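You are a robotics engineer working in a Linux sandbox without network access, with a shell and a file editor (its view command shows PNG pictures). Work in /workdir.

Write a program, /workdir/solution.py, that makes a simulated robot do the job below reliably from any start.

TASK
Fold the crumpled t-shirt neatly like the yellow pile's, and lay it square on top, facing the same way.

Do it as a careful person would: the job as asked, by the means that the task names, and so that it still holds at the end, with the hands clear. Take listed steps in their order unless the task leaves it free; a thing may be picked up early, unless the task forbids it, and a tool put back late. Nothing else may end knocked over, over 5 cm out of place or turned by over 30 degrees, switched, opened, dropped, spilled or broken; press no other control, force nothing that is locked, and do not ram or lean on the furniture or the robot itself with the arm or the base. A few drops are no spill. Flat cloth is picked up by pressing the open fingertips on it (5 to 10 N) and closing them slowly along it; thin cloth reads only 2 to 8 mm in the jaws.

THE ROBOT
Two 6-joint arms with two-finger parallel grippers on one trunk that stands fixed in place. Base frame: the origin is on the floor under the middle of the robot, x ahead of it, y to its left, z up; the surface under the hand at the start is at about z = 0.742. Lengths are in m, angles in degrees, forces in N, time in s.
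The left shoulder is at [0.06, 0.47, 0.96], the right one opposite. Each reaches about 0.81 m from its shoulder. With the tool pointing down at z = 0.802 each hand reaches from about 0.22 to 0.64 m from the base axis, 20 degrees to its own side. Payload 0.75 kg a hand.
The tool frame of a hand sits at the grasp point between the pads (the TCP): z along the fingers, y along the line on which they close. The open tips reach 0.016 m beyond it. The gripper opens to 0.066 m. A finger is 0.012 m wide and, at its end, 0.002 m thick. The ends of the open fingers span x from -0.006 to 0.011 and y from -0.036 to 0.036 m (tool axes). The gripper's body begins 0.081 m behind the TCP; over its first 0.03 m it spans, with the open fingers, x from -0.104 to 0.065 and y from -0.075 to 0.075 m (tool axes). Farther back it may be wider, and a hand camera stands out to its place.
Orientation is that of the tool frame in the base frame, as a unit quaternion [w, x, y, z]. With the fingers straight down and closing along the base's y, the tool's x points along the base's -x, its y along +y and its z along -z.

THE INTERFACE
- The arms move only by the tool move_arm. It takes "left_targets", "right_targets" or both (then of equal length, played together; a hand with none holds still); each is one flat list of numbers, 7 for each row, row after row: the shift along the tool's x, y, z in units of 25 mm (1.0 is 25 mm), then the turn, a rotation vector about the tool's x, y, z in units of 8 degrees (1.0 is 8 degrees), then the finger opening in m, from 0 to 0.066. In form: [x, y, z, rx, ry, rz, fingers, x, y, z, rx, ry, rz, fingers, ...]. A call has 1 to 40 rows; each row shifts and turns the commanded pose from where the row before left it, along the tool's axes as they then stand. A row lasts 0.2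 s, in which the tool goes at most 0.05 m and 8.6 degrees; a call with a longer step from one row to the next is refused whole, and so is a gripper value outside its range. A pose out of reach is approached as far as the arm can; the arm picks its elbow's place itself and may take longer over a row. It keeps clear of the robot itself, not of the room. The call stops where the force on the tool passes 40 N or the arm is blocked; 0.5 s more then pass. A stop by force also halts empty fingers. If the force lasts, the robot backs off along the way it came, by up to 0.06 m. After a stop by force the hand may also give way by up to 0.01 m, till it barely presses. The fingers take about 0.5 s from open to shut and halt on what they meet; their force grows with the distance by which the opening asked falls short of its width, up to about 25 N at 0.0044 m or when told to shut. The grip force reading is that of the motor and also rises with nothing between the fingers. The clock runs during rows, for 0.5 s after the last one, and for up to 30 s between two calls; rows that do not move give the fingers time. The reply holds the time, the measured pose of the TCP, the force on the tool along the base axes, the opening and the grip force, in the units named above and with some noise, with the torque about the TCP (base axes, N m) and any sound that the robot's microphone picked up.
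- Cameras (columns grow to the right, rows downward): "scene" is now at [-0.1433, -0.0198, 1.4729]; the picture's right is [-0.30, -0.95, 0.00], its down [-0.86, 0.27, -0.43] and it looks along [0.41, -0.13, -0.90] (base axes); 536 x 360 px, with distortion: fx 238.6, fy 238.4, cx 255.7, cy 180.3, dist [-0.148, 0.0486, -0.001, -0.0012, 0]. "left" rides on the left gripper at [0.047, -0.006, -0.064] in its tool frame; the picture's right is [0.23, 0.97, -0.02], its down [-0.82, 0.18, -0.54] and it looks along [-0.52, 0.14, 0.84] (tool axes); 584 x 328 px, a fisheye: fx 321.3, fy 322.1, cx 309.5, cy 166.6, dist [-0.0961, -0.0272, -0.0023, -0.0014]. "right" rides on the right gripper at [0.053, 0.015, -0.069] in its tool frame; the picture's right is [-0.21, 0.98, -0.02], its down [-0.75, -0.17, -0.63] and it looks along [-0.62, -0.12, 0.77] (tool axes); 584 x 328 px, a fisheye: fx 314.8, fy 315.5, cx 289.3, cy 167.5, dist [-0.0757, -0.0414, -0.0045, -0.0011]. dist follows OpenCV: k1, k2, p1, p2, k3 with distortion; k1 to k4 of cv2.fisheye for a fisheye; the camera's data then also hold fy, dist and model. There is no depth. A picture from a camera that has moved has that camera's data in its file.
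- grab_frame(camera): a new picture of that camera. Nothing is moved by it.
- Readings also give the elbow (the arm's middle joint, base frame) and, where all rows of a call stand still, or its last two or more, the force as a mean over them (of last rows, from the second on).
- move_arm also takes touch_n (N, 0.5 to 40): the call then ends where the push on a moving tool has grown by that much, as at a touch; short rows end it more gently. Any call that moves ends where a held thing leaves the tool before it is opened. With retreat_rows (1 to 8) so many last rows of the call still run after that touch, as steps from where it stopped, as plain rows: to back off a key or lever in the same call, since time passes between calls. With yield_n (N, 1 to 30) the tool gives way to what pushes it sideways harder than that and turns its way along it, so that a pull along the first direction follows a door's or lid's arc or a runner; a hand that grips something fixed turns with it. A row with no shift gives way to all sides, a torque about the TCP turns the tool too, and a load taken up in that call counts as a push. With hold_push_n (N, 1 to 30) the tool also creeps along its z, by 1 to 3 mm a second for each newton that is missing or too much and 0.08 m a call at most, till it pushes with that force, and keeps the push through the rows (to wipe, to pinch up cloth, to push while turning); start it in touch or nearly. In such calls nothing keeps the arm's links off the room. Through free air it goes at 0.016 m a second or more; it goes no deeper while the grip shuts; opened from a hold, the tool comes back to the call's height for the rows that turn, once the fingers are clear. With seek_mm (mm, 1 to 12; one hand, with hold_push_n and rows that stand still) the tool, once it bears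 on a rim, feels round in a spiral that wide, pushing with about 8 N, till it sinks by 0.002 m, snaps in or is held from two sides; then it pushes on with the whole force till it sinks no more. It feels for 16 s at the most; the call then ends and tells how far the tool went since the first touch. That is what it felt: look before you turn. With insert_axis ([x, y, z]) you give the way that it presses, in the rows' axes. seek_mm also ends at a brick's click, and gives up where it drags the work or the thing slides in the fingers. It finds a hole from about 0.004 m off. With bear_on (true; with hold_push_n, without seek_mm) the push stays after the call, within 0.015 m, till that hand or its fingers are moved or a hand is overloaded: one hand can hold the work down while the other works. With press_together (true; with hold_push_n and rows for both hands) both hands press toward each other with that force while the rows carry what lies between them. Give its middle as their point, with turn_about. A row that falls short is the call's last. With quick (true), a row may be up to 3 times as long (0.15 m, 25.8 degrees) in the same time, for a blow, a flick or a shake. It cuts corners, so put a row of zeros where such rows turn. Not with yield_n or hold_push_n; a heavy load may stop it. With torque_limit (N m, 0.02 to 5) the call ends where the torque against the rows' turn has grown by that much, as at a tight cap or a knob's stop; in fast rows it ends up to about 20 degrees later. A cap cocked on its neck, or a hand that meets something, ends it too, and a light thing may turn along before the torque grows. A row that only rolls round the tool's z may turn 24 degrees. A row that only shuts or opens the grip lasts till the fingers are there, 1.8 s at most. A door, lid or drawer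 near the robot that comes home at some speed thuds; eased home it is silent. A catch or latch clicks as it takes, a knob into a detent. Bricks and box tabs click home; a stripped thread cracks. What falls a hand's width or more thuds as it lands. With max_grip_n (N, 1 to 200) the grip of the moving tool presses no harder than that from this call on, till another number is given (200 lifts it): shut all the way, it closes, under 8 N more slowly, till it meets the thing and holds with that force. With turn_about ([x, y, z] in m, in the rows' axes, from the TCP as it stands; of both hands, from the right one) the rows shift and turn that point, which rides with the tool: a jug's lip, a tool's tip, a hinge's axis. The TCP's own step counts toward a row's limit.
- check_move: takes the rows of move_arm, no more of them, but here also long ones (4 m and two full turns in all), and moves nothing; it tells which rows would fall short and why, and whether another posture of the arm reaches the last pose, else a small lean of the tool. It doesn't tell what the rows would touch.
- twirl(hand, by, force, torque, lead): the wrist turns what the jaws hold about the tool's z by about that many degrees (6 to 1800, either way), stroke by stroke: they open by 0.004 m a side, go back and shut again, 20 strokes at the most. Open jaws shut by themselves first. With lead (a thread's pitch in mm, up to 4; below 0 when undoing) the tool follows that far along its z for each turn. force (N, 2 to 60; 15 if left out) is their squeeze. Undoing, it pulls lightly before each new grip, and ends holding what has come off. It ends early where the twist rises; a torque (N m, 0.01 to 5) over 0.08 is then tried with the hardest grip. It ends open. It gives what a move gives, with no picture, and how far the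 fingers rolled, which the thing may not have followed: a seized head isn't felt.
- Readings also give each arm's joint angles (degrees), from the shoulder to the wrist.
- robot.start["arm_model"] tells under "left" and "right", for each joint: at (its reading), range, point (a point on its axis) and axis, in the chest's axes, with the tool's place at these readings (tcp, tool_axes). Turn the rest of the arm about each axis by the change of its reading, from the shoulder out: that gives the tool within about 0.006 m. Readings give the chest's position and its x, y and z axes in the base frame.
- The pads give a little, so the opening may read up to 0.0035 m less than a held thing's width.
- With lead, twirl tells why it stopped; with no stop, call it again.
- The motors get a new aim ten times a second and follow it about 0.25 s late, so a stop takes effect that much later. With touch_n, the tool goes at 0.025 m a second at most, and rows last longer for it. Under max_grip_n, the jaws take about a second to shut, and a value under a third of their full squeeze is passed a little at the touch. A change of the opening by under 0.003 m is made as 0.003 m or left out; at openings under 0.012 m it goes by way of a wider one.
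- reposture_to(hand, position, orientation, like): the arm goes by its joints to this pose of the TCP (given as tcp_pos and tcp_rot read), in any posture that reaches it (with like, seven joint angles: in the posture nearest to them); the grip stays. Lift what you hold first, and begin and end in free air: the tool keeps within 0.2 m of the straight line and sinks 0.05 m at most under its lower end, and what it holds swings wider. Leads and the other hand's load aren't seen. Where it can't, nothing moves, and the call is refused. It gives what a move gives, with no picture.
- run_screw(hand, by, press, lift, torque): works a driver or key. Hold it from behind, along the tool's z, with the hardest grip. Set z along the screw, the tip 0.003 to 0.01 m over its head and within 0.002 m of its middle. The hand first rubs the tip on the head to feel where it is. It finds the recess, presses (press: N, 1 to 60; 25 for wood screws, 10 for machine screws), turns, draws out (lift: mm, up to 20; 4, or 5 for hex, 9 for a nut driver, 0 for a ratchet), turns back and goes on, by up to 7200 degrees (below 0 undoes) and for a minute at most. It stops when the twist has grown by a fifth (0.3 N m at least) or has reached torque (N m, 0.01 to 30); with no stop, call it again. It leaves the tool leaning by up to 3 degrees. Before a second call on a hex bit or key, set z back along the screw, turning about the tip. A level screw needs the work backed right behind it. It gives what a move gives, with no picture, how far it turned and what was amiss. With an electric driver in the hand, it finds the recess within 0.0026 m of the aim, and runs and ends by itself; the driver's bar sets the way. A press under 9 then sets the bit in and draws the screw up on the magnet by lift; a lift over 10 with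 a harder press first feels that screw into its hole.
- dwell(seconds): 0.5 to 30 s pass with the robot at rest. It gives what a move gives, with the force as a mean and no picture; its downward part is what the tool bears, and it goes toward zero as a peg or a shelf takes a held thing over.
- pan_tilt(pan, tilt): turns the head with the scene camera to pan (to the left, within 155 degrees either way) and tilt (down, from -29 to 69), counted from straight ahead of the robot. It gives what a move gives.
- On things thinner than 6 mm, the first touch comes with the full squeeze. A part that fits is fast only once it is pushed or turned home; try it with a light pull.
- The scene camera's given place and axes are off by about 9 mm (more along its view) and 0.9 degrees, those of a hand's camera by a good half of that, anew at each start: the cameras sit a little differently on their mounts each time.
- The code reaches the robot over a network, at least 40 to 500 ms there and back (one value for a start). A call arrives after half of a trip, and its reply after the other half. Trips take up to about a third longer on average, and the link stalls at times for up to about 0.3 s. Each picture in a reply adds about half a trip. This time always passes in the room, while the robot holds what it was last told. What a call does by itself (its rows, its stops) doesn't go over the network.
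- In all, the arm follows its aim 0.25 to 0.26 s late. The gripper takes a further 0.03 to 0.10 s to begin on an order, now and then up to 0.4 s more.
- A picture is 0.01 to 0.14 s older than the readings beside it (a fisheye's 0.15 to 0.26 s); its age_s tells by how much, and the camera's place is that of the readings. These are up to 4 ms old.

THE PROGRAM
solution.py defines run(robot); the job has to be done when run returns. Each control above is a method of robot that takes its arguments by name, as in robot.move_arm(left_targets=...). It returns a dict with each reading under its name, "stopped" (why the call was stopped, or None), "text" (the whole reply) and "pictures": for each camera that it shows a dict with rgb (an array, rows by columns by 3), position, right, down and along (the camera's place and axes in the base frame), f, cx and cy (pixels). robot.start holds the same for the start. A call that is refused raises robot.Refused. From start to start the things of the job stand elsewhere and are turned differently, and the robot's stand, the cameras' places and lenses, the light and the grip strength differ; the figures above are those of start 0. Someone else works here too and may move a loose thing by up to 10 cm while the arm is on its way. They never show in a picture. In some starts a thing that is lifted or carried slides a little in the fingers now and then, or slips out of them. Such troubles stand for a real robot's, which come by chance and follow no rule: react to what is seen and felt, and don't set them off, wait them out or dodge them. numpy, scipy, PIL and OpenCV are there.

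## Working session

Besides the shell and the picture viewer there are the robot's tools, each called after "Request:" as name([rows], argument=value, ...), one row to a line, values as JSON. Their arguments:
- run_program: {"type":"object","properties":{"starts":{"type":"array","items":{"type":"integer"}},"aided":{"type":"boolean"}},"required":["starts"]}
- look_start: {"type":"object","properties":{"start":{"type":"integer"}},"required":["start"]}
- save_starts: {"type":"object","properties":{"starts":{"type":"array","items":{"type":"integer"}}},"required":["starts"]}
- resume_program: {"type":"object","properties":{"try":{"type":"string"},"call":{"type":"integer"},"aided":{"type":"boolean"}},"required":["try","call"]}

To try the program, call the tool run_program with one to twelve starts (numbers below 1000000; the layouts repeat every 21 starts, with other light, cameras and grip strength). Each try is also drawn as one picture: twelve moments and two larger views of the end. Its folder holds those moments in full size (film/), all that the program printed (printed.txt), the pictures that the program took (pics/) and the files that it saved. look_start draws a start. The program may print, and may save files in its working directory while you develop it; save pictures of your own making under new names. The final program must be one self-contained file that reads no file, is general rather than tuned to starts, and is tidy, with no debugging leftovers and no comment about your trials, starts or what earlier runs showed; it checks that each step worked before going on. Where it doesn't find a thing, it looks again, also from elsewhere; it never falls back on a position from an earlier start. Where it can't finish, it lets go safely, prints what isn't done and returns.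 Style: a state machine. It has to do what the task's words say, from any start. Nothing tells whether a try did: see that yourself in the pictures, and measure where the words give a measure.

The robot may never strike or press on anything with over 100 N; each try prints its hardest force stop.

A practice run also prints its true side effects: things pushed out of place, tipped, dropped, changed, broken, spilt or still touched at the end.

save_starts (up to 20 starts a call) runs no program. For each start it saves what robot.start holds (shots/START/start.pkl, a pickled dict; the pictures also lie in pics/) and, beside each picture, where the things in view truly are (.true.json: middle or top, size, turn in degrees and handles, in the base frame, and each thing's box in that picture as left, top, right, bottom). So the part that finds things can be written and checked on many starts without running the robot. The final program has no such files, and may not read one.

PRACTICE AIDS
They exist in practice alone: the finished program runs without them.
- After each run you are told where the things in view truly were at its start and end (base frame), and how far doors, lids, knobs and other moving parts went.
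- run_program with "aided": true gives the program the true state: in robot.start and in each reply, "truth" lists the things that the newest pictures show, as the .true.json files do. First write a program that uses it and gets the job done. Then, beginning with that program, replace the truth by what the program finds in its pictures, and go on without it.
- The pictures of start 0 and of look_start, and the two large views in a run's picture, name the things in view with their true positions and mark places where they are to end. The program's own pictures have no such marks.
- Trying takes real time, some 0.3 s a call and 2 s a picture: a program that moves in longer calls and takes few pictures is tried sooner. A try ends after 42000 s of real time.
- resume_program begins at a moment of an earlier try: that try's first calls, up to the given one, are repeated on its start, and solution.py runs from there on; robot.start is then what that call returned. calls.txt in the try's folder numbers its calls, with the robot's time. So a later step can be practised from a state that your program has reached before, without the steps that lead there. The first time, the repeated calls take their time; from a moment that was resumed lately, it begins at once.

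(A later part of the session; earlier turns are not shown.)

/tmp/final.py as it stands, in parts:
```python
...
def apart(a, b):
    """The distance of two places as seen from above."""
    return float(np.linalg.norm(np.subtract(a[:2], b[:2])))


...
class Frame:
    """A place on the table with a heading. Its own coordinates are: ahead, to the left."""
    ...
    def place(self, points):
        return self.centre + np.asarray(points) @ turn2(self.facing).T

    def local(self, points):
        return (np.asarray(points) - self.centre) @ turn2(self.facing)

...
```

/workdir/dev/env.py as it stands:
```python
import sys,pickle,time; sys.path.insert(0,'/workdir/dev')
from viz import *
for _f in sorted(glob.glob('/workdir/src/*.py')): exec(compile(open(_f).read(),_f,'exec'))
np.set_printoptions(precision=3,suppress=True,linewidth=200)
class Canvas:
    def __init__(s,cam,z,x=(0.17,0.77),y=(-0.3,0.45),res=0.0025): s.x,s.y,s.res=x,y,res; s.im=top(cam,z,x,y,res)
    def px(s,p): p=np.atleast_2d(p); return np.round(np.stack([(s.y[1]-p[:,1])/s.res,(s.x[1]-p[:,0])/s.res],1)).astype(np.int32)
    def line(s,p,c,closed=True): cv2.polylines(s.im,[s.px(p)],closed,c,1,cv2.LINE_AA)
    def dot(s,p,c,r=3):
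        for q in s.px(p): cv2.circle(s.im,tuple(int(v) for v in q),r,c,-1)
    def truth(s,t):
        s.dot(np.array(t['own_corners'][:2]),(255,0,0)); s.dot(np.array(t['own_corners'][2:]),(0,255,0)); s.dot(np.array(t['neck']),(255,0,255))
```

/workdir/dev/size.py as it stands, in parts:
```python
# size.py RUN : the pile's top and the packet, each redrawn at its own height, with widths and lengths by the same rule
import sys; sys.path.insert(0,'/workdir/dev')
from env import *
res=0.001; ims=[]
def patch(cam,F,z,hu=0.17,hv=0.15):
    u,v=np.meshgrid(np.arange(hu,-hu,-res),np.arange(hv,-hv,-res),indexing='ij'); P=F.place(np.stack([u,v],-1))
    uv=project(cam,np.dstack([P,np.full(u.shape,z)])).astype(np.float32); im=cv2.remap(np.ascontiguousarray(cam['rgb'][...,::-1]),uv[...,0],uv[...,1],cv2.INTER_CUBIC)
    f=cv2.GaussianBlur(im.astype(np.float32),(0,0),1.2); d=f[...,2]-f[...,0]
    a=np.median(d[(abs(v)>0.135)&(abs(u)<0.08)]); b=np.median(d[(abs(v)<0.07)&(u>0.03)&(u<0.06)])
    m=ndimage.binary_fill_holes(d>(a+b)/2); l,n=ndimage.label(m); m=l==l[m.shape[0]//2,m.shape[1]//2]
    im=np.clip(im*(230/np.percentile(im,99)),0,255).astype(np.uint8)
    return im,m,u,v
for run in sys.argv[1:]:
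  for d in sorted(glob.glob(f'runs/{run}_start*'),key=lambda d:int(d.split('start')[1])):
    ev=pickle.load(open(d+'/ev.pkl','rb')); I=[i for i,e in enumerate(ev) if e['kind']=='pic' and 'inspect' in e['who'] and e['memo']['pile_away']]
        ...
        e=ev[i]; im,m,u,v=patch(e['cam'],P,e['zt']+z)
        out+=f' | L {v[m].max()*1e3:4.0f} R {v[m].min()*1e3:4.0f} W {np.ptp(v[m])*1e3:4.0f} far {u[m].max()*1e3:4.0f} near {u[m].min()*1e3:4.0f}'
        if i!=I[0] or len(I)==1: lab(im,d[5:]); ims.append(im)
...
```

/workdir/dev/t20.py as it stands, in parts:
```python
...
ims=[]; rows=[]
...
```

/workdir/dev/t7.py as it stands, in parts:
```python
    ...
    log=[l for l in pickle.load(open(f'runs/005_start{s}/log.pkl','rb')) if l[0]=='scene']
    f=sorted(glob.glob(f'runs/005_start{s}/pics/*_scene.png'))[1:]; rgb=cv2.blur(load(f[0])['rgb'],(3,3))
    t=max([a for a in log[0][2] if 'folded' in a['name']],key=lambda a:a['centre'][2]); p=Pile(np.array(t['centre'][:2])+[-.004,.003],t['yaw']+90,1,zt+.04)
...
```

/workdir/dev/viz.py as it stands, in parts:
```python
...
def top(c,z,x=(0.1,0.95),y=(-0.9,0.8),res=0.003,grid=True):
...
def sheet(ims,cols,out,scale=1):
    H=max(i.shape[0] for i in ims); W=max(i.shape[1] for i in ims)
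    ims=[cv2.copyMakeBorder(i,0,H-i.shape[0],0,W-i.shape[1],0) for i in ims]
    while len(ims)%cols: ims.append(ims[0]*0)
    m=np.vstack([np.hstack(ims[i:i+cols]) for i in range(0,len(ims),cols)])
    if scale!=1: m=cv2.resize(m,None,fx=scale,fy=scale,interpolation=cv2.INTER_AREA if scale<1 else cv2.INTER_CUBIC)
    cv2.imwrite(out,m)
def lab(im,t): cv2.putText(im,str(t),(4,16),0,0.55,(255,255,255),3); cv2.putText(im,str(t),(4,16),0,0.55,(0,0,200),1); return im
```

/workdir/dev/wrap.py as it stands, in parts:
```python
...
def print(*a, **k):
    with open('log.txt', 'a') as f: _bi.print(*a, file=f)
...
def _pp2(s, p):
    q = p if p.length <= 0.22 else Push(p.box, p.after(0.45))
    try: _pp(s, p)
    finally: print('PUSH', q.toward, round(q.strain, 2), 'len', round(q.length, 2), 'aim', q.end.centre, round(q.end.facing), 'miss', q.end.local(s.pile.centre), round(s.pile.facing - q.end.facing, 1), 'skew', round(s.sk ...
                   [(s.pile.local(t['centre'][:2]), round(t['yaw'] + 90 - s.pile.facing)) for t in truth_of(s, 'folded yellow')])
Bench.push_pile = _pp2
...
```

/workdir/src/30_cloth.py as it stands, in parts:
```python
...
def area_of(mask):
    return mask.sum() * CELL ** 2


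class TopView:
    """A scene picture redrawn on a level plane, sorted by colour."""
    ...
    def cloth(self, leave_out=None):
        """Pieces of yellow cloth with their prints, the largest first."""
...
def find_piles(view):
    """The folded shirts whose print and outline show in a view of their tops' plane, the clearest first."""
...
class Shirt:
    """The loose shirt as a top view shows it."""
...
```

View /workdir/runs/058_start216/film.png

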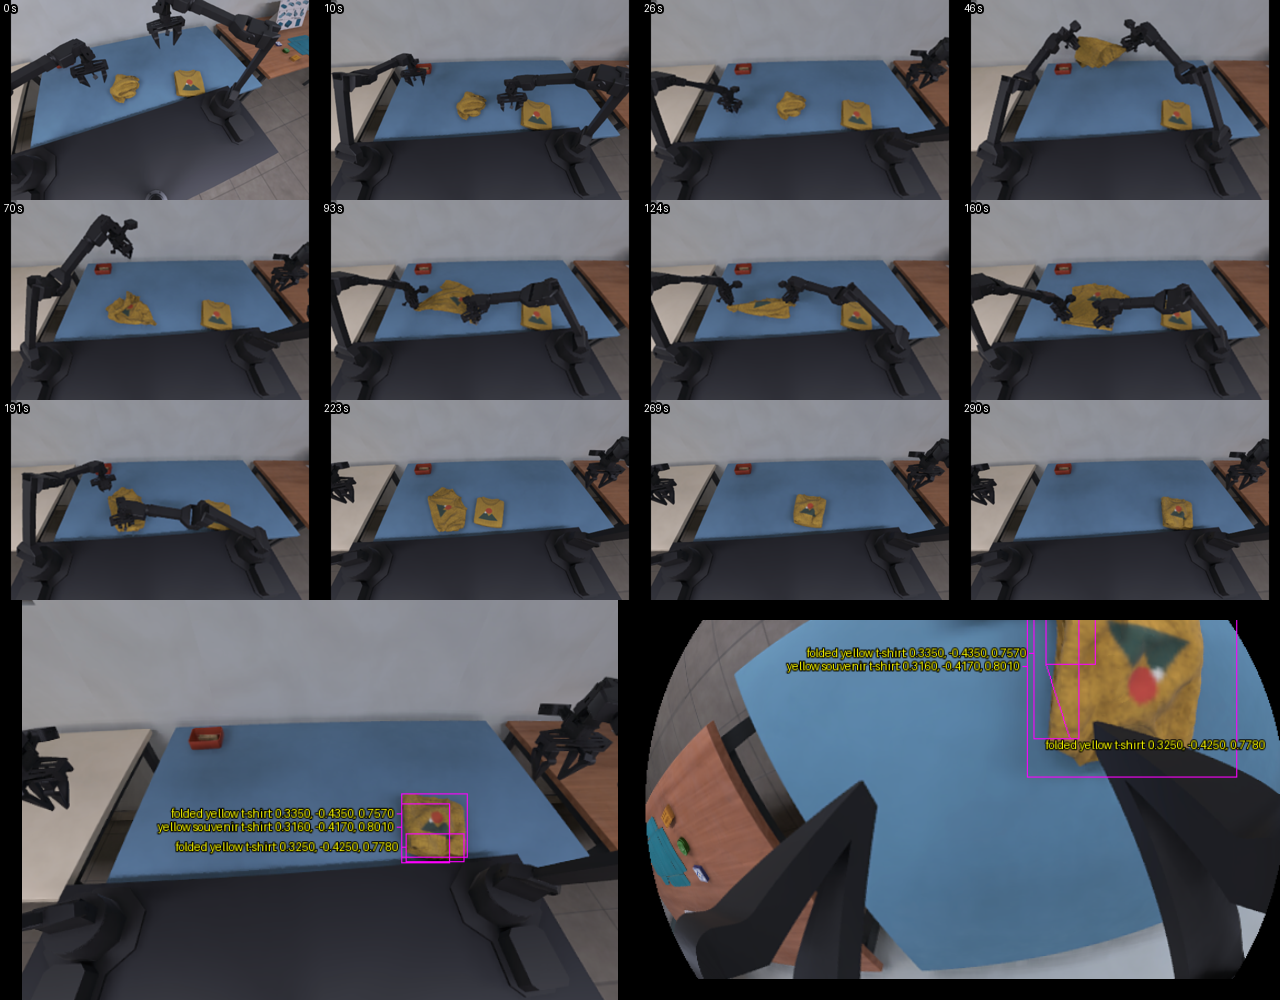

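```bash
cd /workdir && cat > dev/size2.py <<'E'
# size2.py RUN : from the saved pictures alone: bare pile, packet at the work place, packet at home
import sys,json; sys.path.insert(0,'/workdir/dev')
from env import *
src=open('/workdir/dev/size.py').read(); exec(src[src.index('res=0.001'):src.index('for run in')])
def load(p):
    c=json.load(open(p[:-4]+'.json')); c={k:np.array(v) if isinstance(v,list) else v for k,v in c.items()}; c['rgb']=cv2.imread(p)[...,::-1].copy(); return c
def table(s):
    t=json.load(open(glob.glob(f'shots/{s%21}/pics/*scene*.true.json')[0])); t=t if isinstance(t,list) else next(v for v in t.values() if isinstance(v,list))
    return max(x['centre'][2] for x in t if x['name'].startswith('folded yellow'))-0.0315
for run in sys.argv[1:]:
  for d in sorted(glob.glob(f'runs/{run}_start*'),key=lambda d:int(d.split('start')[1])):
    ps=sorted(glob.glob(d+'/pics/*_scene.png'))[7:]
    if len(ps)<3: continue
    zt=table(int(d.split('start')[1])); cams=[load(p) for p in ps]; j=None
    for i in range(len(cams)-1,-1,-1):
        V=TopView(cams[i],zt+0.04); pc=V.cloth()
        if sum(area_of(p) for p in pc)>0.085:
            P=find_piles(V)
            if P: j=i; P=P[0]; break
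    if j is None or j==len(cams)-1: print(d,'no packet'); continue
    def mark(c):
        V=TopView(c,zt+0.068); return Shirt(V,V.cloth()[0]).mark()
    M=[mark(c) for c in cams[j+1:]]; k=max(i for i,m in enumerate(M) if i==0 or m and M[0] and apart(m.centre,M[0].centre)<0.02)
    out=d[5:].ljust(14)
    for i,z in ((j,0.032),(j+1,0.054),(j+1+k,0.054)):
        im,m,u,v=patch(cams[i],P,zt+z)
        out+=f' | L {v[m].max()*1e3:4.0f} R {v[m].min()*1e3:4.0f} W {np.ptp(v[m])*1e3:4.0f} far {u[m].max()*1e3:4.0f} near {u[m].min()*1e3:4.0f}'
        if i==j: lab(im,d[5:]); ims.append(im)
    ims.append(im)
    if M[k] and M[-1]:
        H=Frame(M[-1].place(M[k].local(P.centre)),M[-1].facing+P.facing-M[k].facing); out+=f' | sun {np.round(P.local(M[k].centre)*1e3)} turn {M[k].facing-P.facing:.0f}'
    else:
        V=TopView(cams[-1],zt+0.054); H=Frame(Shirt(V,V.cloth()[0]).centre,0)
    ims.append(patch(cams[-1],H,zt+0.054)[0]); print(out)
sheet(ims[:36],6,'m1.png')
E
python3 dev/size2.py 058
```

```text
Traceback (most recent call last):
  File "/workdir/dev/size2.py", line 14, in <module>
    zt=table(int(d.split('start')[1])); cams=[load(p) for p in ps]; j=None
  File "/workdir/dev/size2.py", line 9, in table
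    return max(x['centre'][2] for x in t if x['name'].startswith('folded yellow'))-0.0315
           ~~~^^^^^^^^^^^^^^^^^^^^^^^^^^^^^^^^^^^^^^^^^^^^^^^^^^^^^^^^^^^^^^^^^^^^
ValueError: max() iterable argument is empty
```

View /workdir/m1.png

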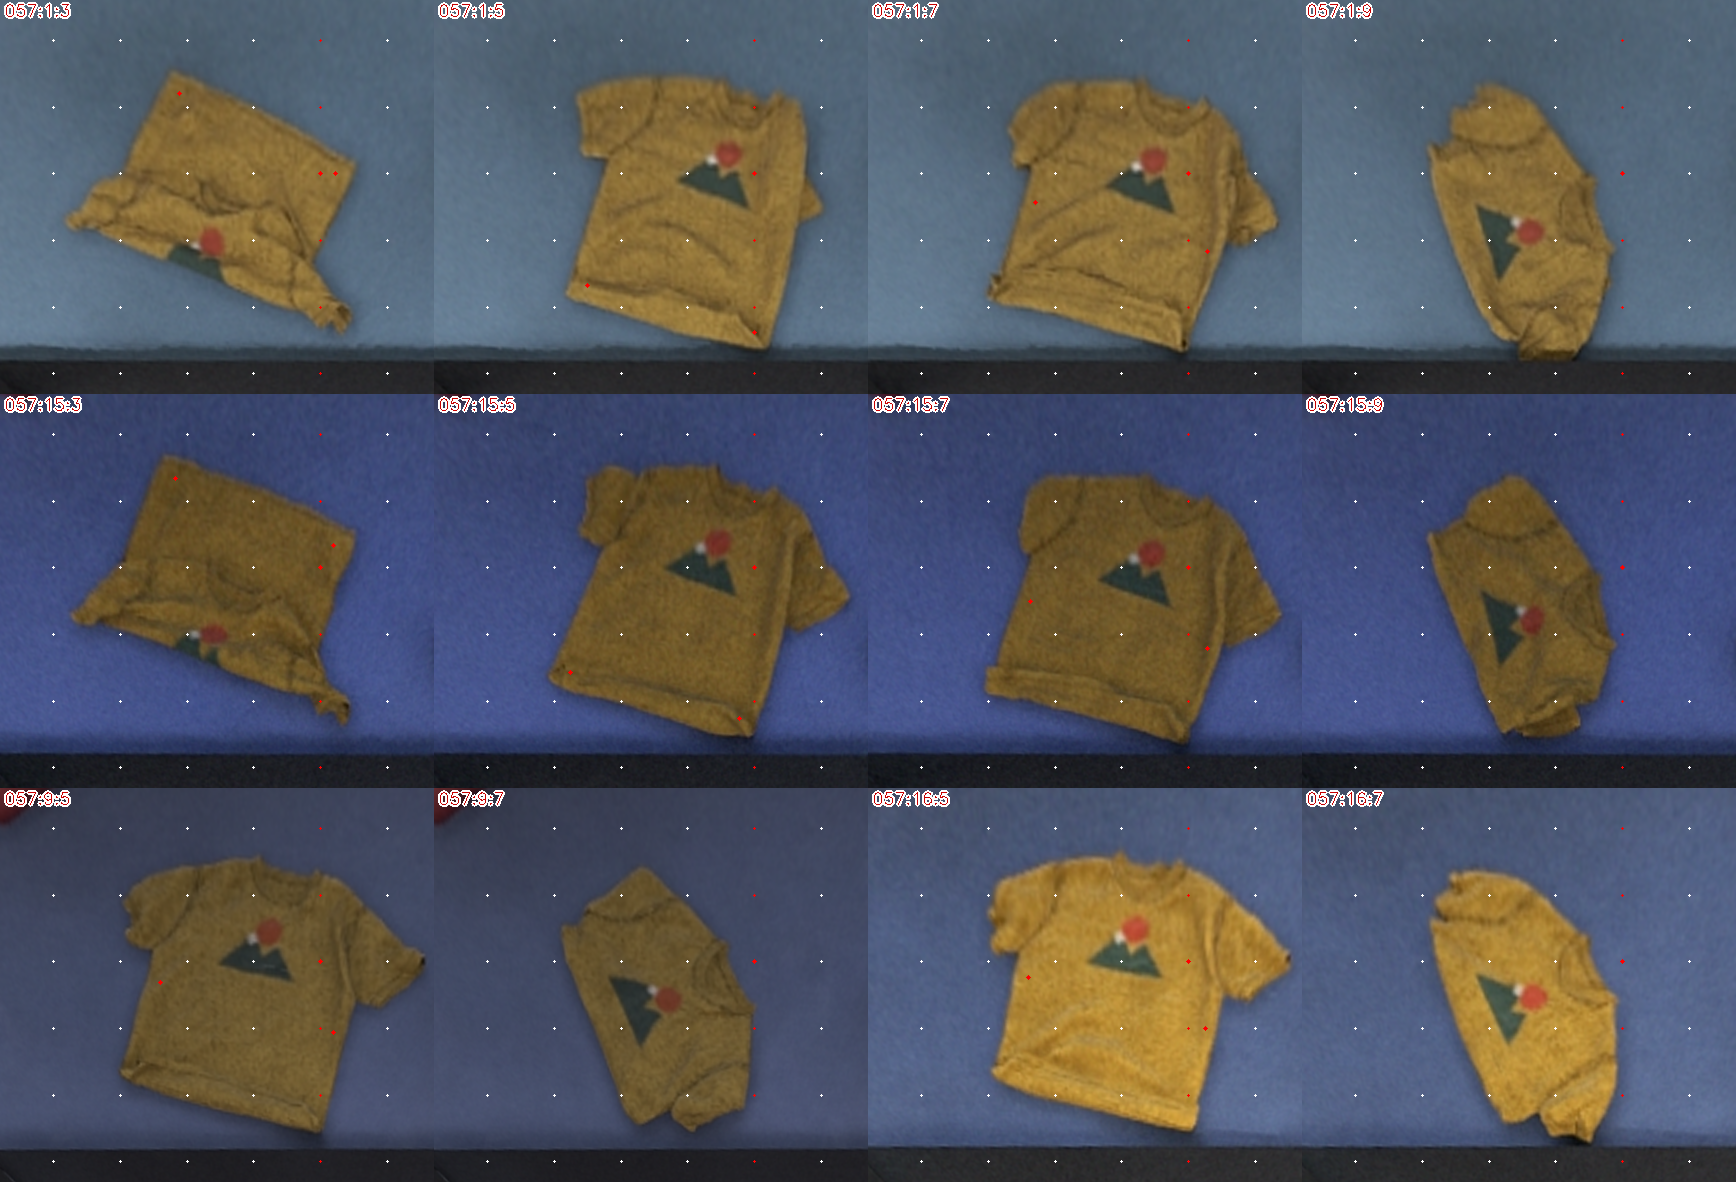

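```bash
cd /workdir && python3 - <<'E'
s=open('dev/size2.py').read()
i=s.index('def table'); j=s.index('for run in sys')
s=s[:i]+'''def table(s):
    z=[]
    for f in glob.glob('shots/*/pics/*.true.json'):
        if int(f.split('/')[1])%21==s%21:
            t=json.load(open(f)); t=t if isinstance(t,list) else next(v for v in t.values() if isinstance(v,list))
            z+=[x['own_corners'][0][2]-0.002 for x in t if 'own_corners' in x and x['name'].startswith('yellow souv')]
    return np.median(z)
'''+s[j:]
open('dev/size2.py','w').write(s)
E
python3 dev/size2.py 058
```

```text
058_start213   | L   88 R  -90 W  178 far  105 near -118 | L   96 R  -94 W  190 far  111 near -130 | L   96 R  -96 W  192 far  112 near -129 | sun [ 5. -4.] turn -0
058_start214   | L   90 R  -95 W  185 far  108 near -120 | L   99 R  -98 W  197 far  109 near -132 | L   98 R -101 W  199 far  107 near -132 | sun [-3. -6.] turn -0
058_start215   | L   91 R  -92 W  183 far  109 near -118 | L  107 R  -93 W  200 far  114 near -130 | L  107 R  -98 W  205 far  113 near -130 | sun [1. 2.] turn 0
058_start216   | L   92 R  -93 W  185 far  108 near -118 | L   98 R -100 W  198 far  111 near -130 | L   97 R -103 W  200 far  111 near -130 | sun [11. -2.] turn -2
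058_start217   | L   92 R  -94 W  186 far  107 near -122 | L  104 R  -94 W  198 far  111 near -135 | L  104 R  -97 W  201 far  110 near -135 | sun [ 9. -1.] turn 1
058_start218   | L   91 R  -93 W  184 far  109 near -123 | L  103 R  -99 W  202 far  113 near -135 | L   99 R -110 W  209 far  112 near -135 | sun [ 7. -4.] turn 1
058_start220   | L   92 R  -94 W  186 far  109 near -118 | L  102 R  -95 W  197 far  119 near -130 | L  101 R -100 W  201 far  118 near -130 | sun [-1. -3.] turn 1
058_start222   | L   87 R  -92 W  179 far  105 near -119 | L  102 R  -94 W  196 far   99 near -130 | L  102 R  -99 W  201 far   98 near -130 | sun [-11.   2.] turn 2
058_start223   | L   90 R  -91 W  181 far  108 near -122 | L  106 R  -91 W  197 far  116 near -134 | L  107 R  -94 W  201 far  117 near -134 | sun [2. 1.] turn -1
058_start224   | L   91 R  -94 W  185 far  111 near -126 | L  106 R  -98 W  204 far  111 near -139 | L  103 R -105 W  208 far  109 near -139 | sun [-8. -1.] turn 3
058_start227   | L   91 R  -93 W  184 far  107 near -121 | L  105 R  -98 W  203 far  111 near -132 | L  105 R -102 W  207 far  110 near -133 | sun [ 3. -2.] turn 2
runs/058_start228 no packet
```

View /workdir/m1.png

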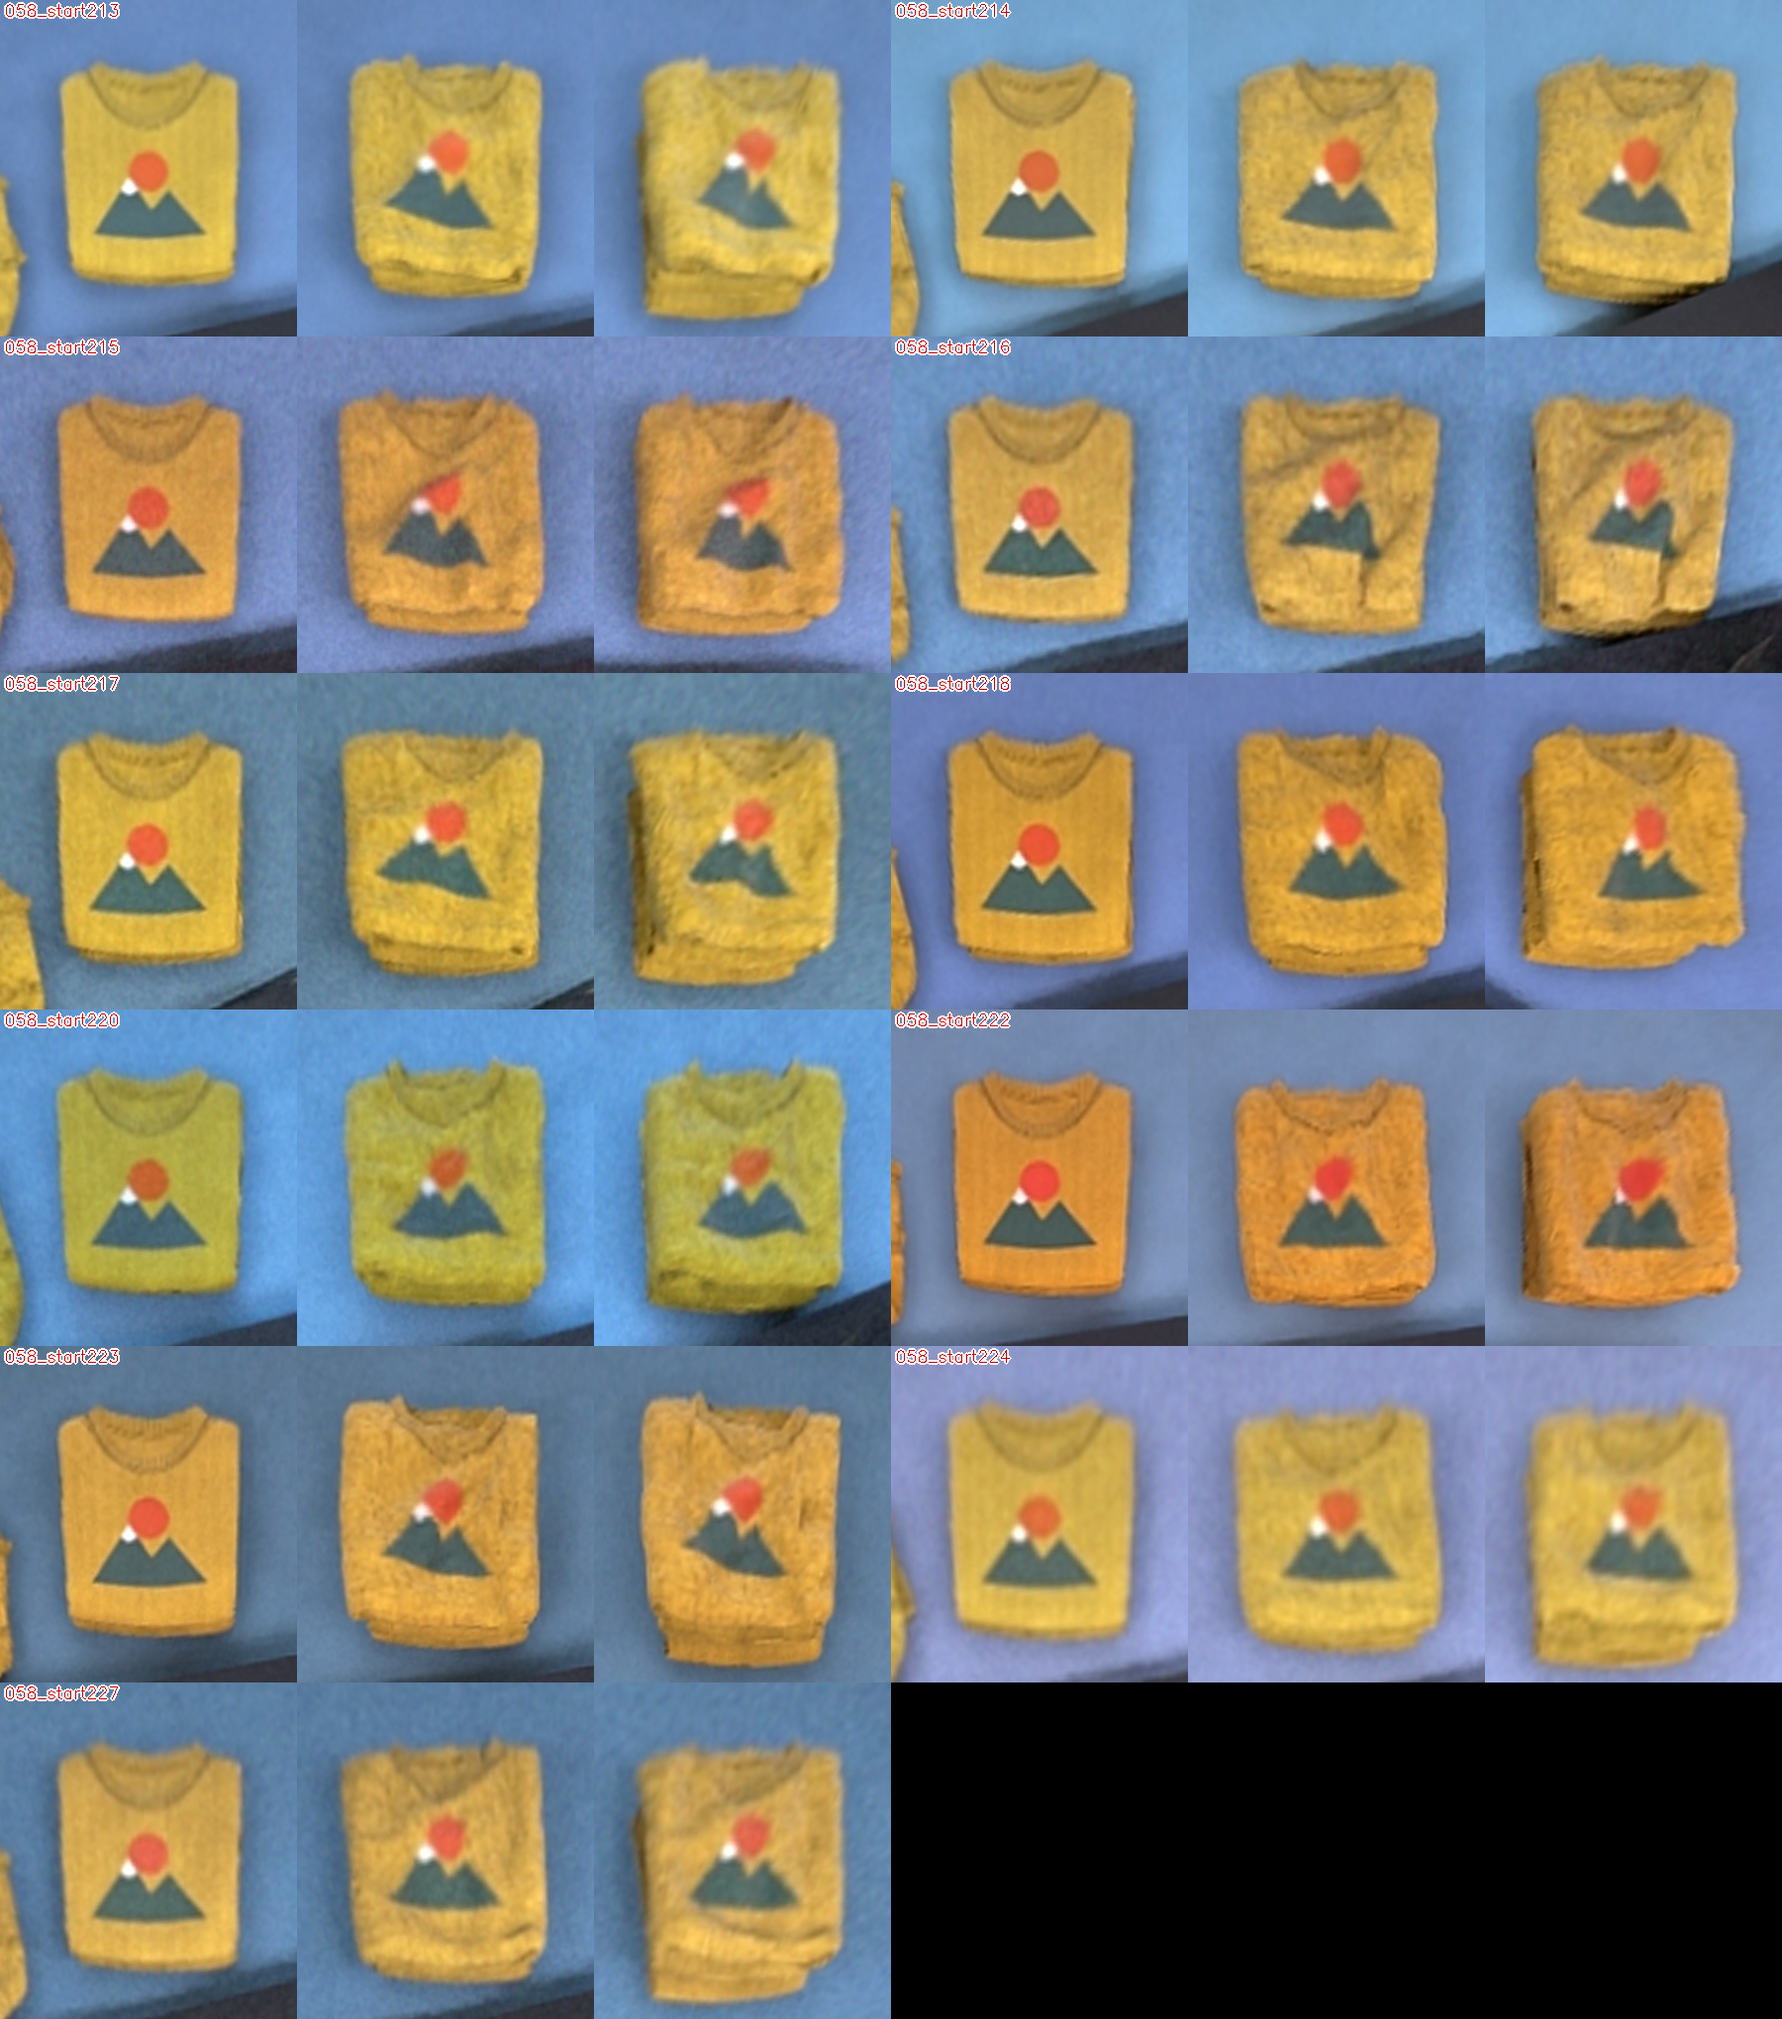

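```bash
cd /workdir && cat > dev/zoom.py <<'E'
# zoom.py RUN starts : the last pictures, enlarged round the work place
import sys,json; sys.path.insert(0,'/workdir/dev')
from env import *
s2=open('dev/size2.py').read(); exec(s2[s2.index('def load'):s2.index('for run in sys')])
ims=[]
for s in sys.argv[2:]:
    ps=sorted(glob.glob(f'runs/{sys.argv[1]}_start{s}/pics/*_scene.png'))[7:]; zt=table(int(s)); cams=[load(p) for p in ps]
    j=max(i for i,c in enumerate(cams) if sum(area_of(p) for p in TopView(c,zt+0.04).cloth())>0.085)
    f=max(i for i,c in enumerate(cams) if area_of(TopView(c,zt).cloth()[0])>0.105 and len(TopView(c,zt).cloth())>1)
    ims+=[top(cams[f],zt,(0.2,0.77),(-0.12,0.45),0.0012),top(cams[j],zt,(0.17,0.74),(-0.22,0.35),0.0012)]+[top(cams[i],zt+0.06,(0.24,0.525),(-0.27,0.015),0.0006) for i in (j+1,j+2)]
    lab(ims[-4],s)
ims=[np.clip(im[:474,:474]*(235/np.percentile(im,99)),0,255).astype(np.uint8) for im in ims]
sheet(ims,4,'m1.png')
E
python3 dev/zoom.py 058 216 215 217 227
```

```text
(no output)
```

View /workdir/m1.png

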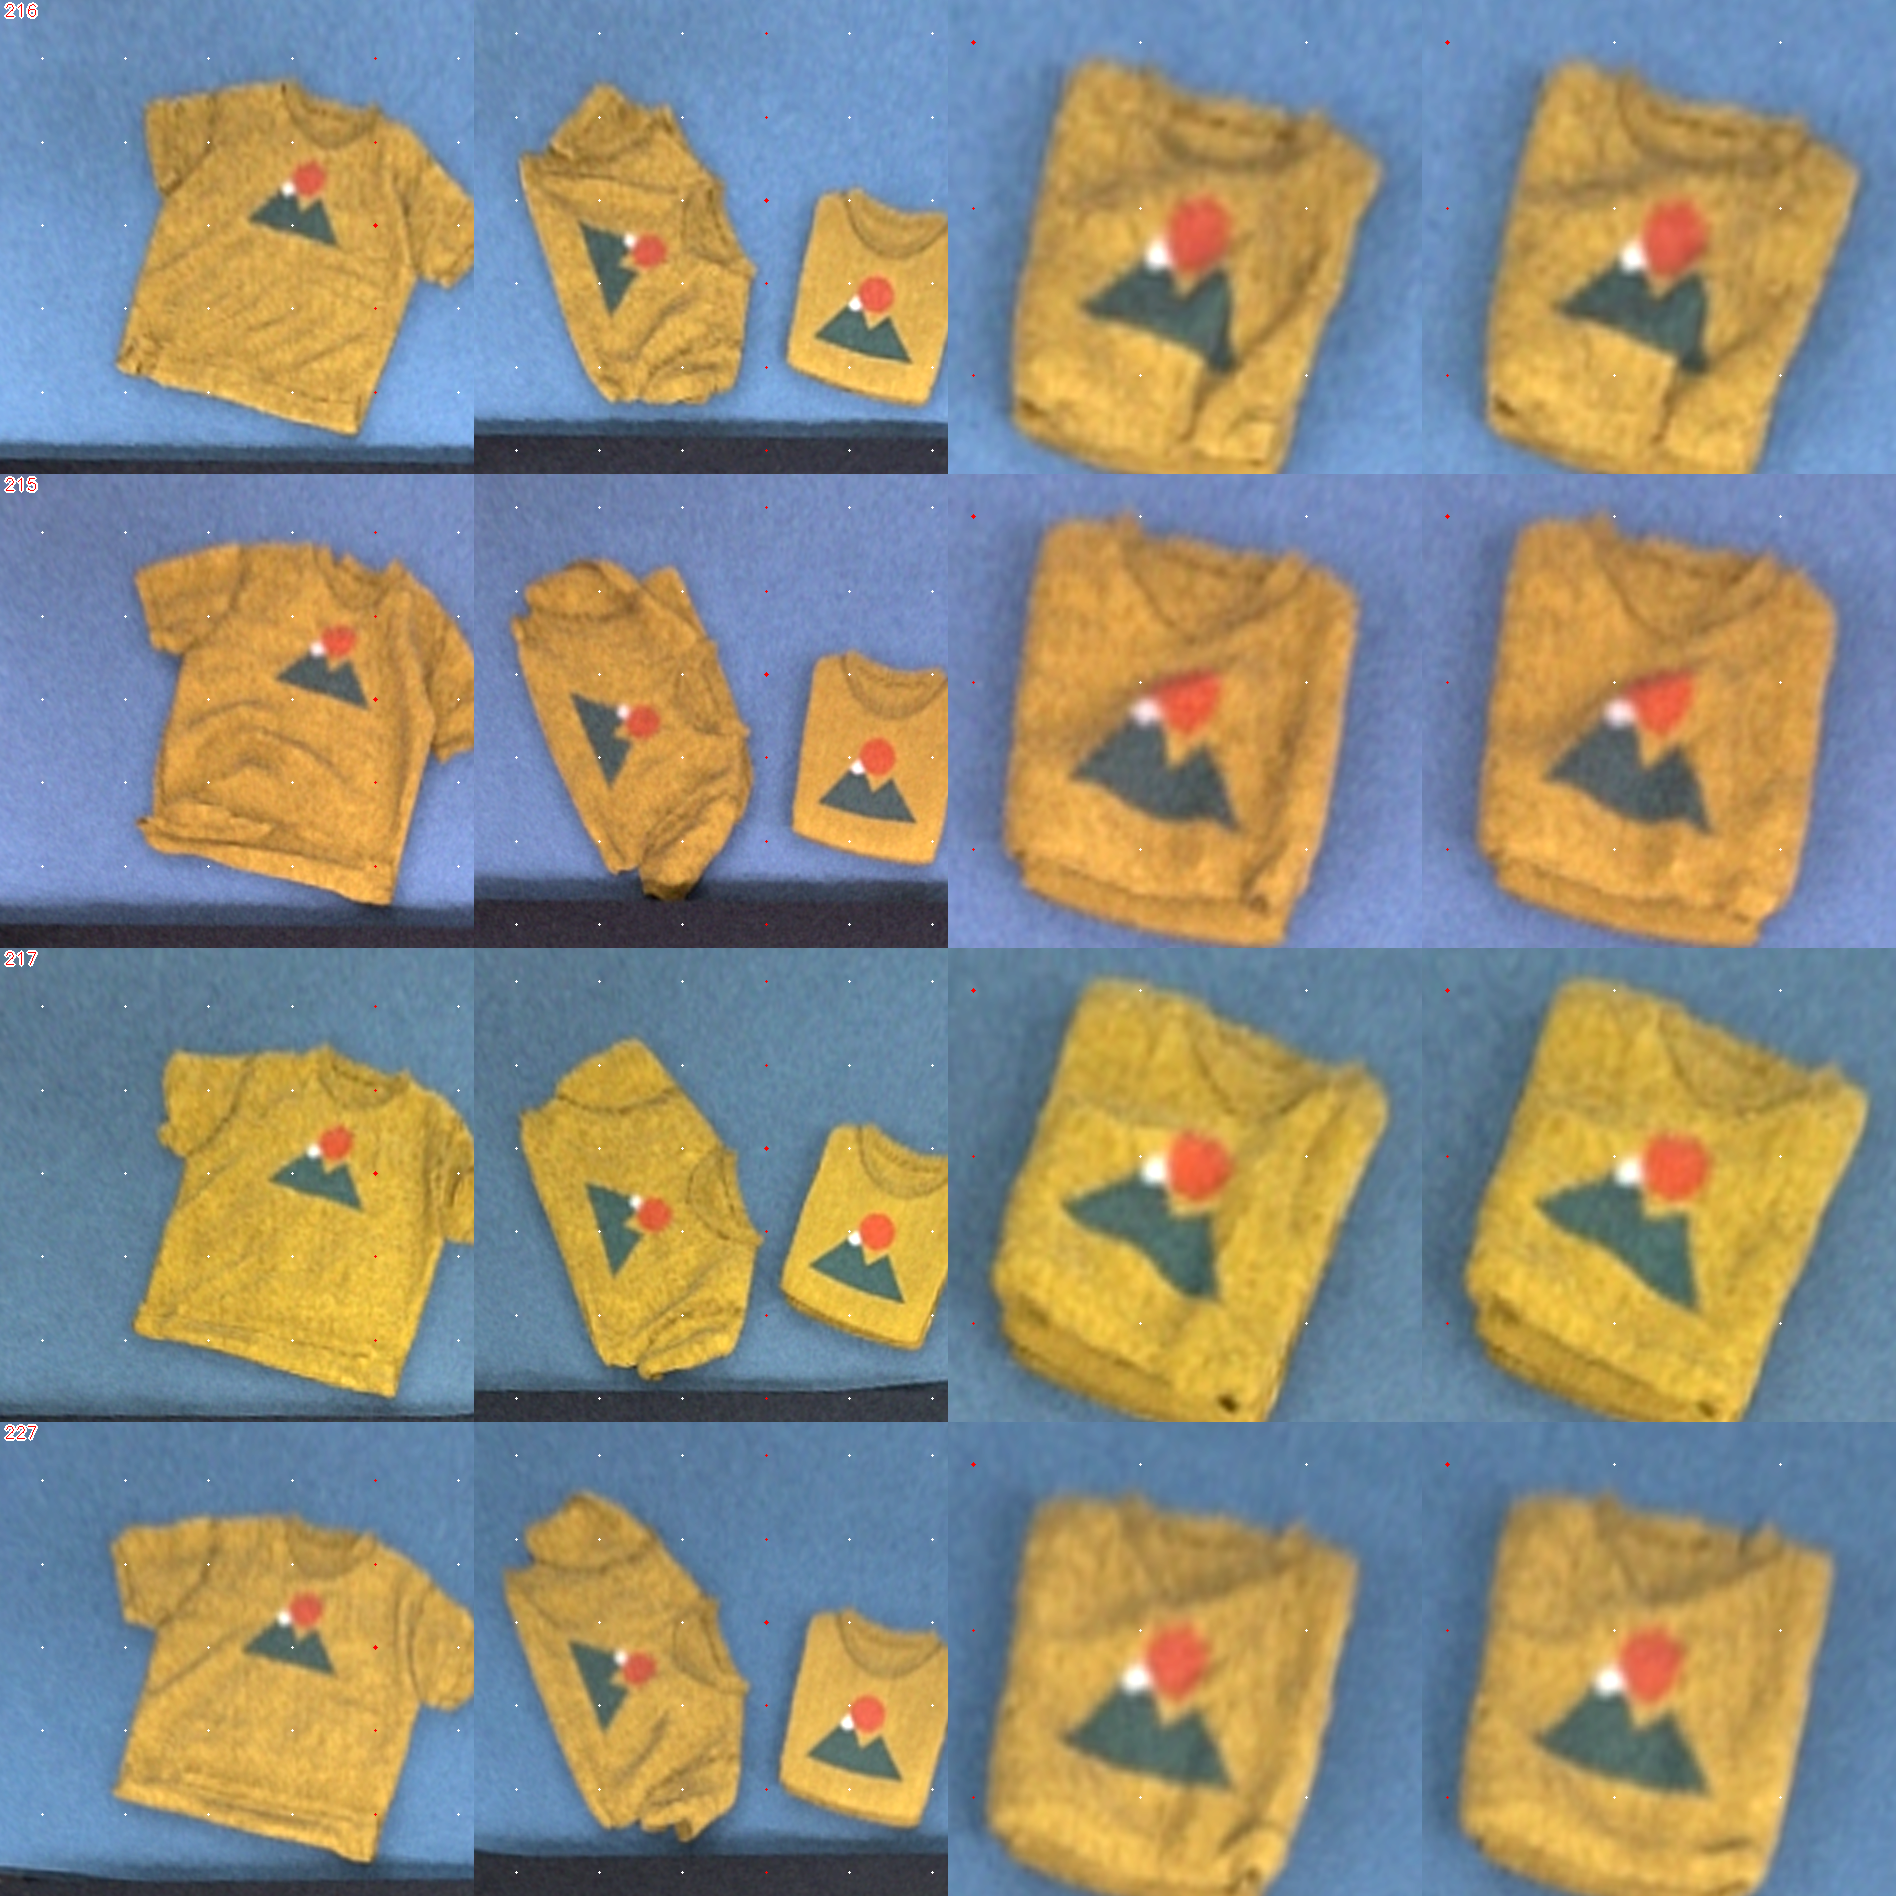

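```bash
cd /workdir; md5sum solution.py
```

```text
d081a32df12e6683d9c4c88cbc84555d  solution.py
```

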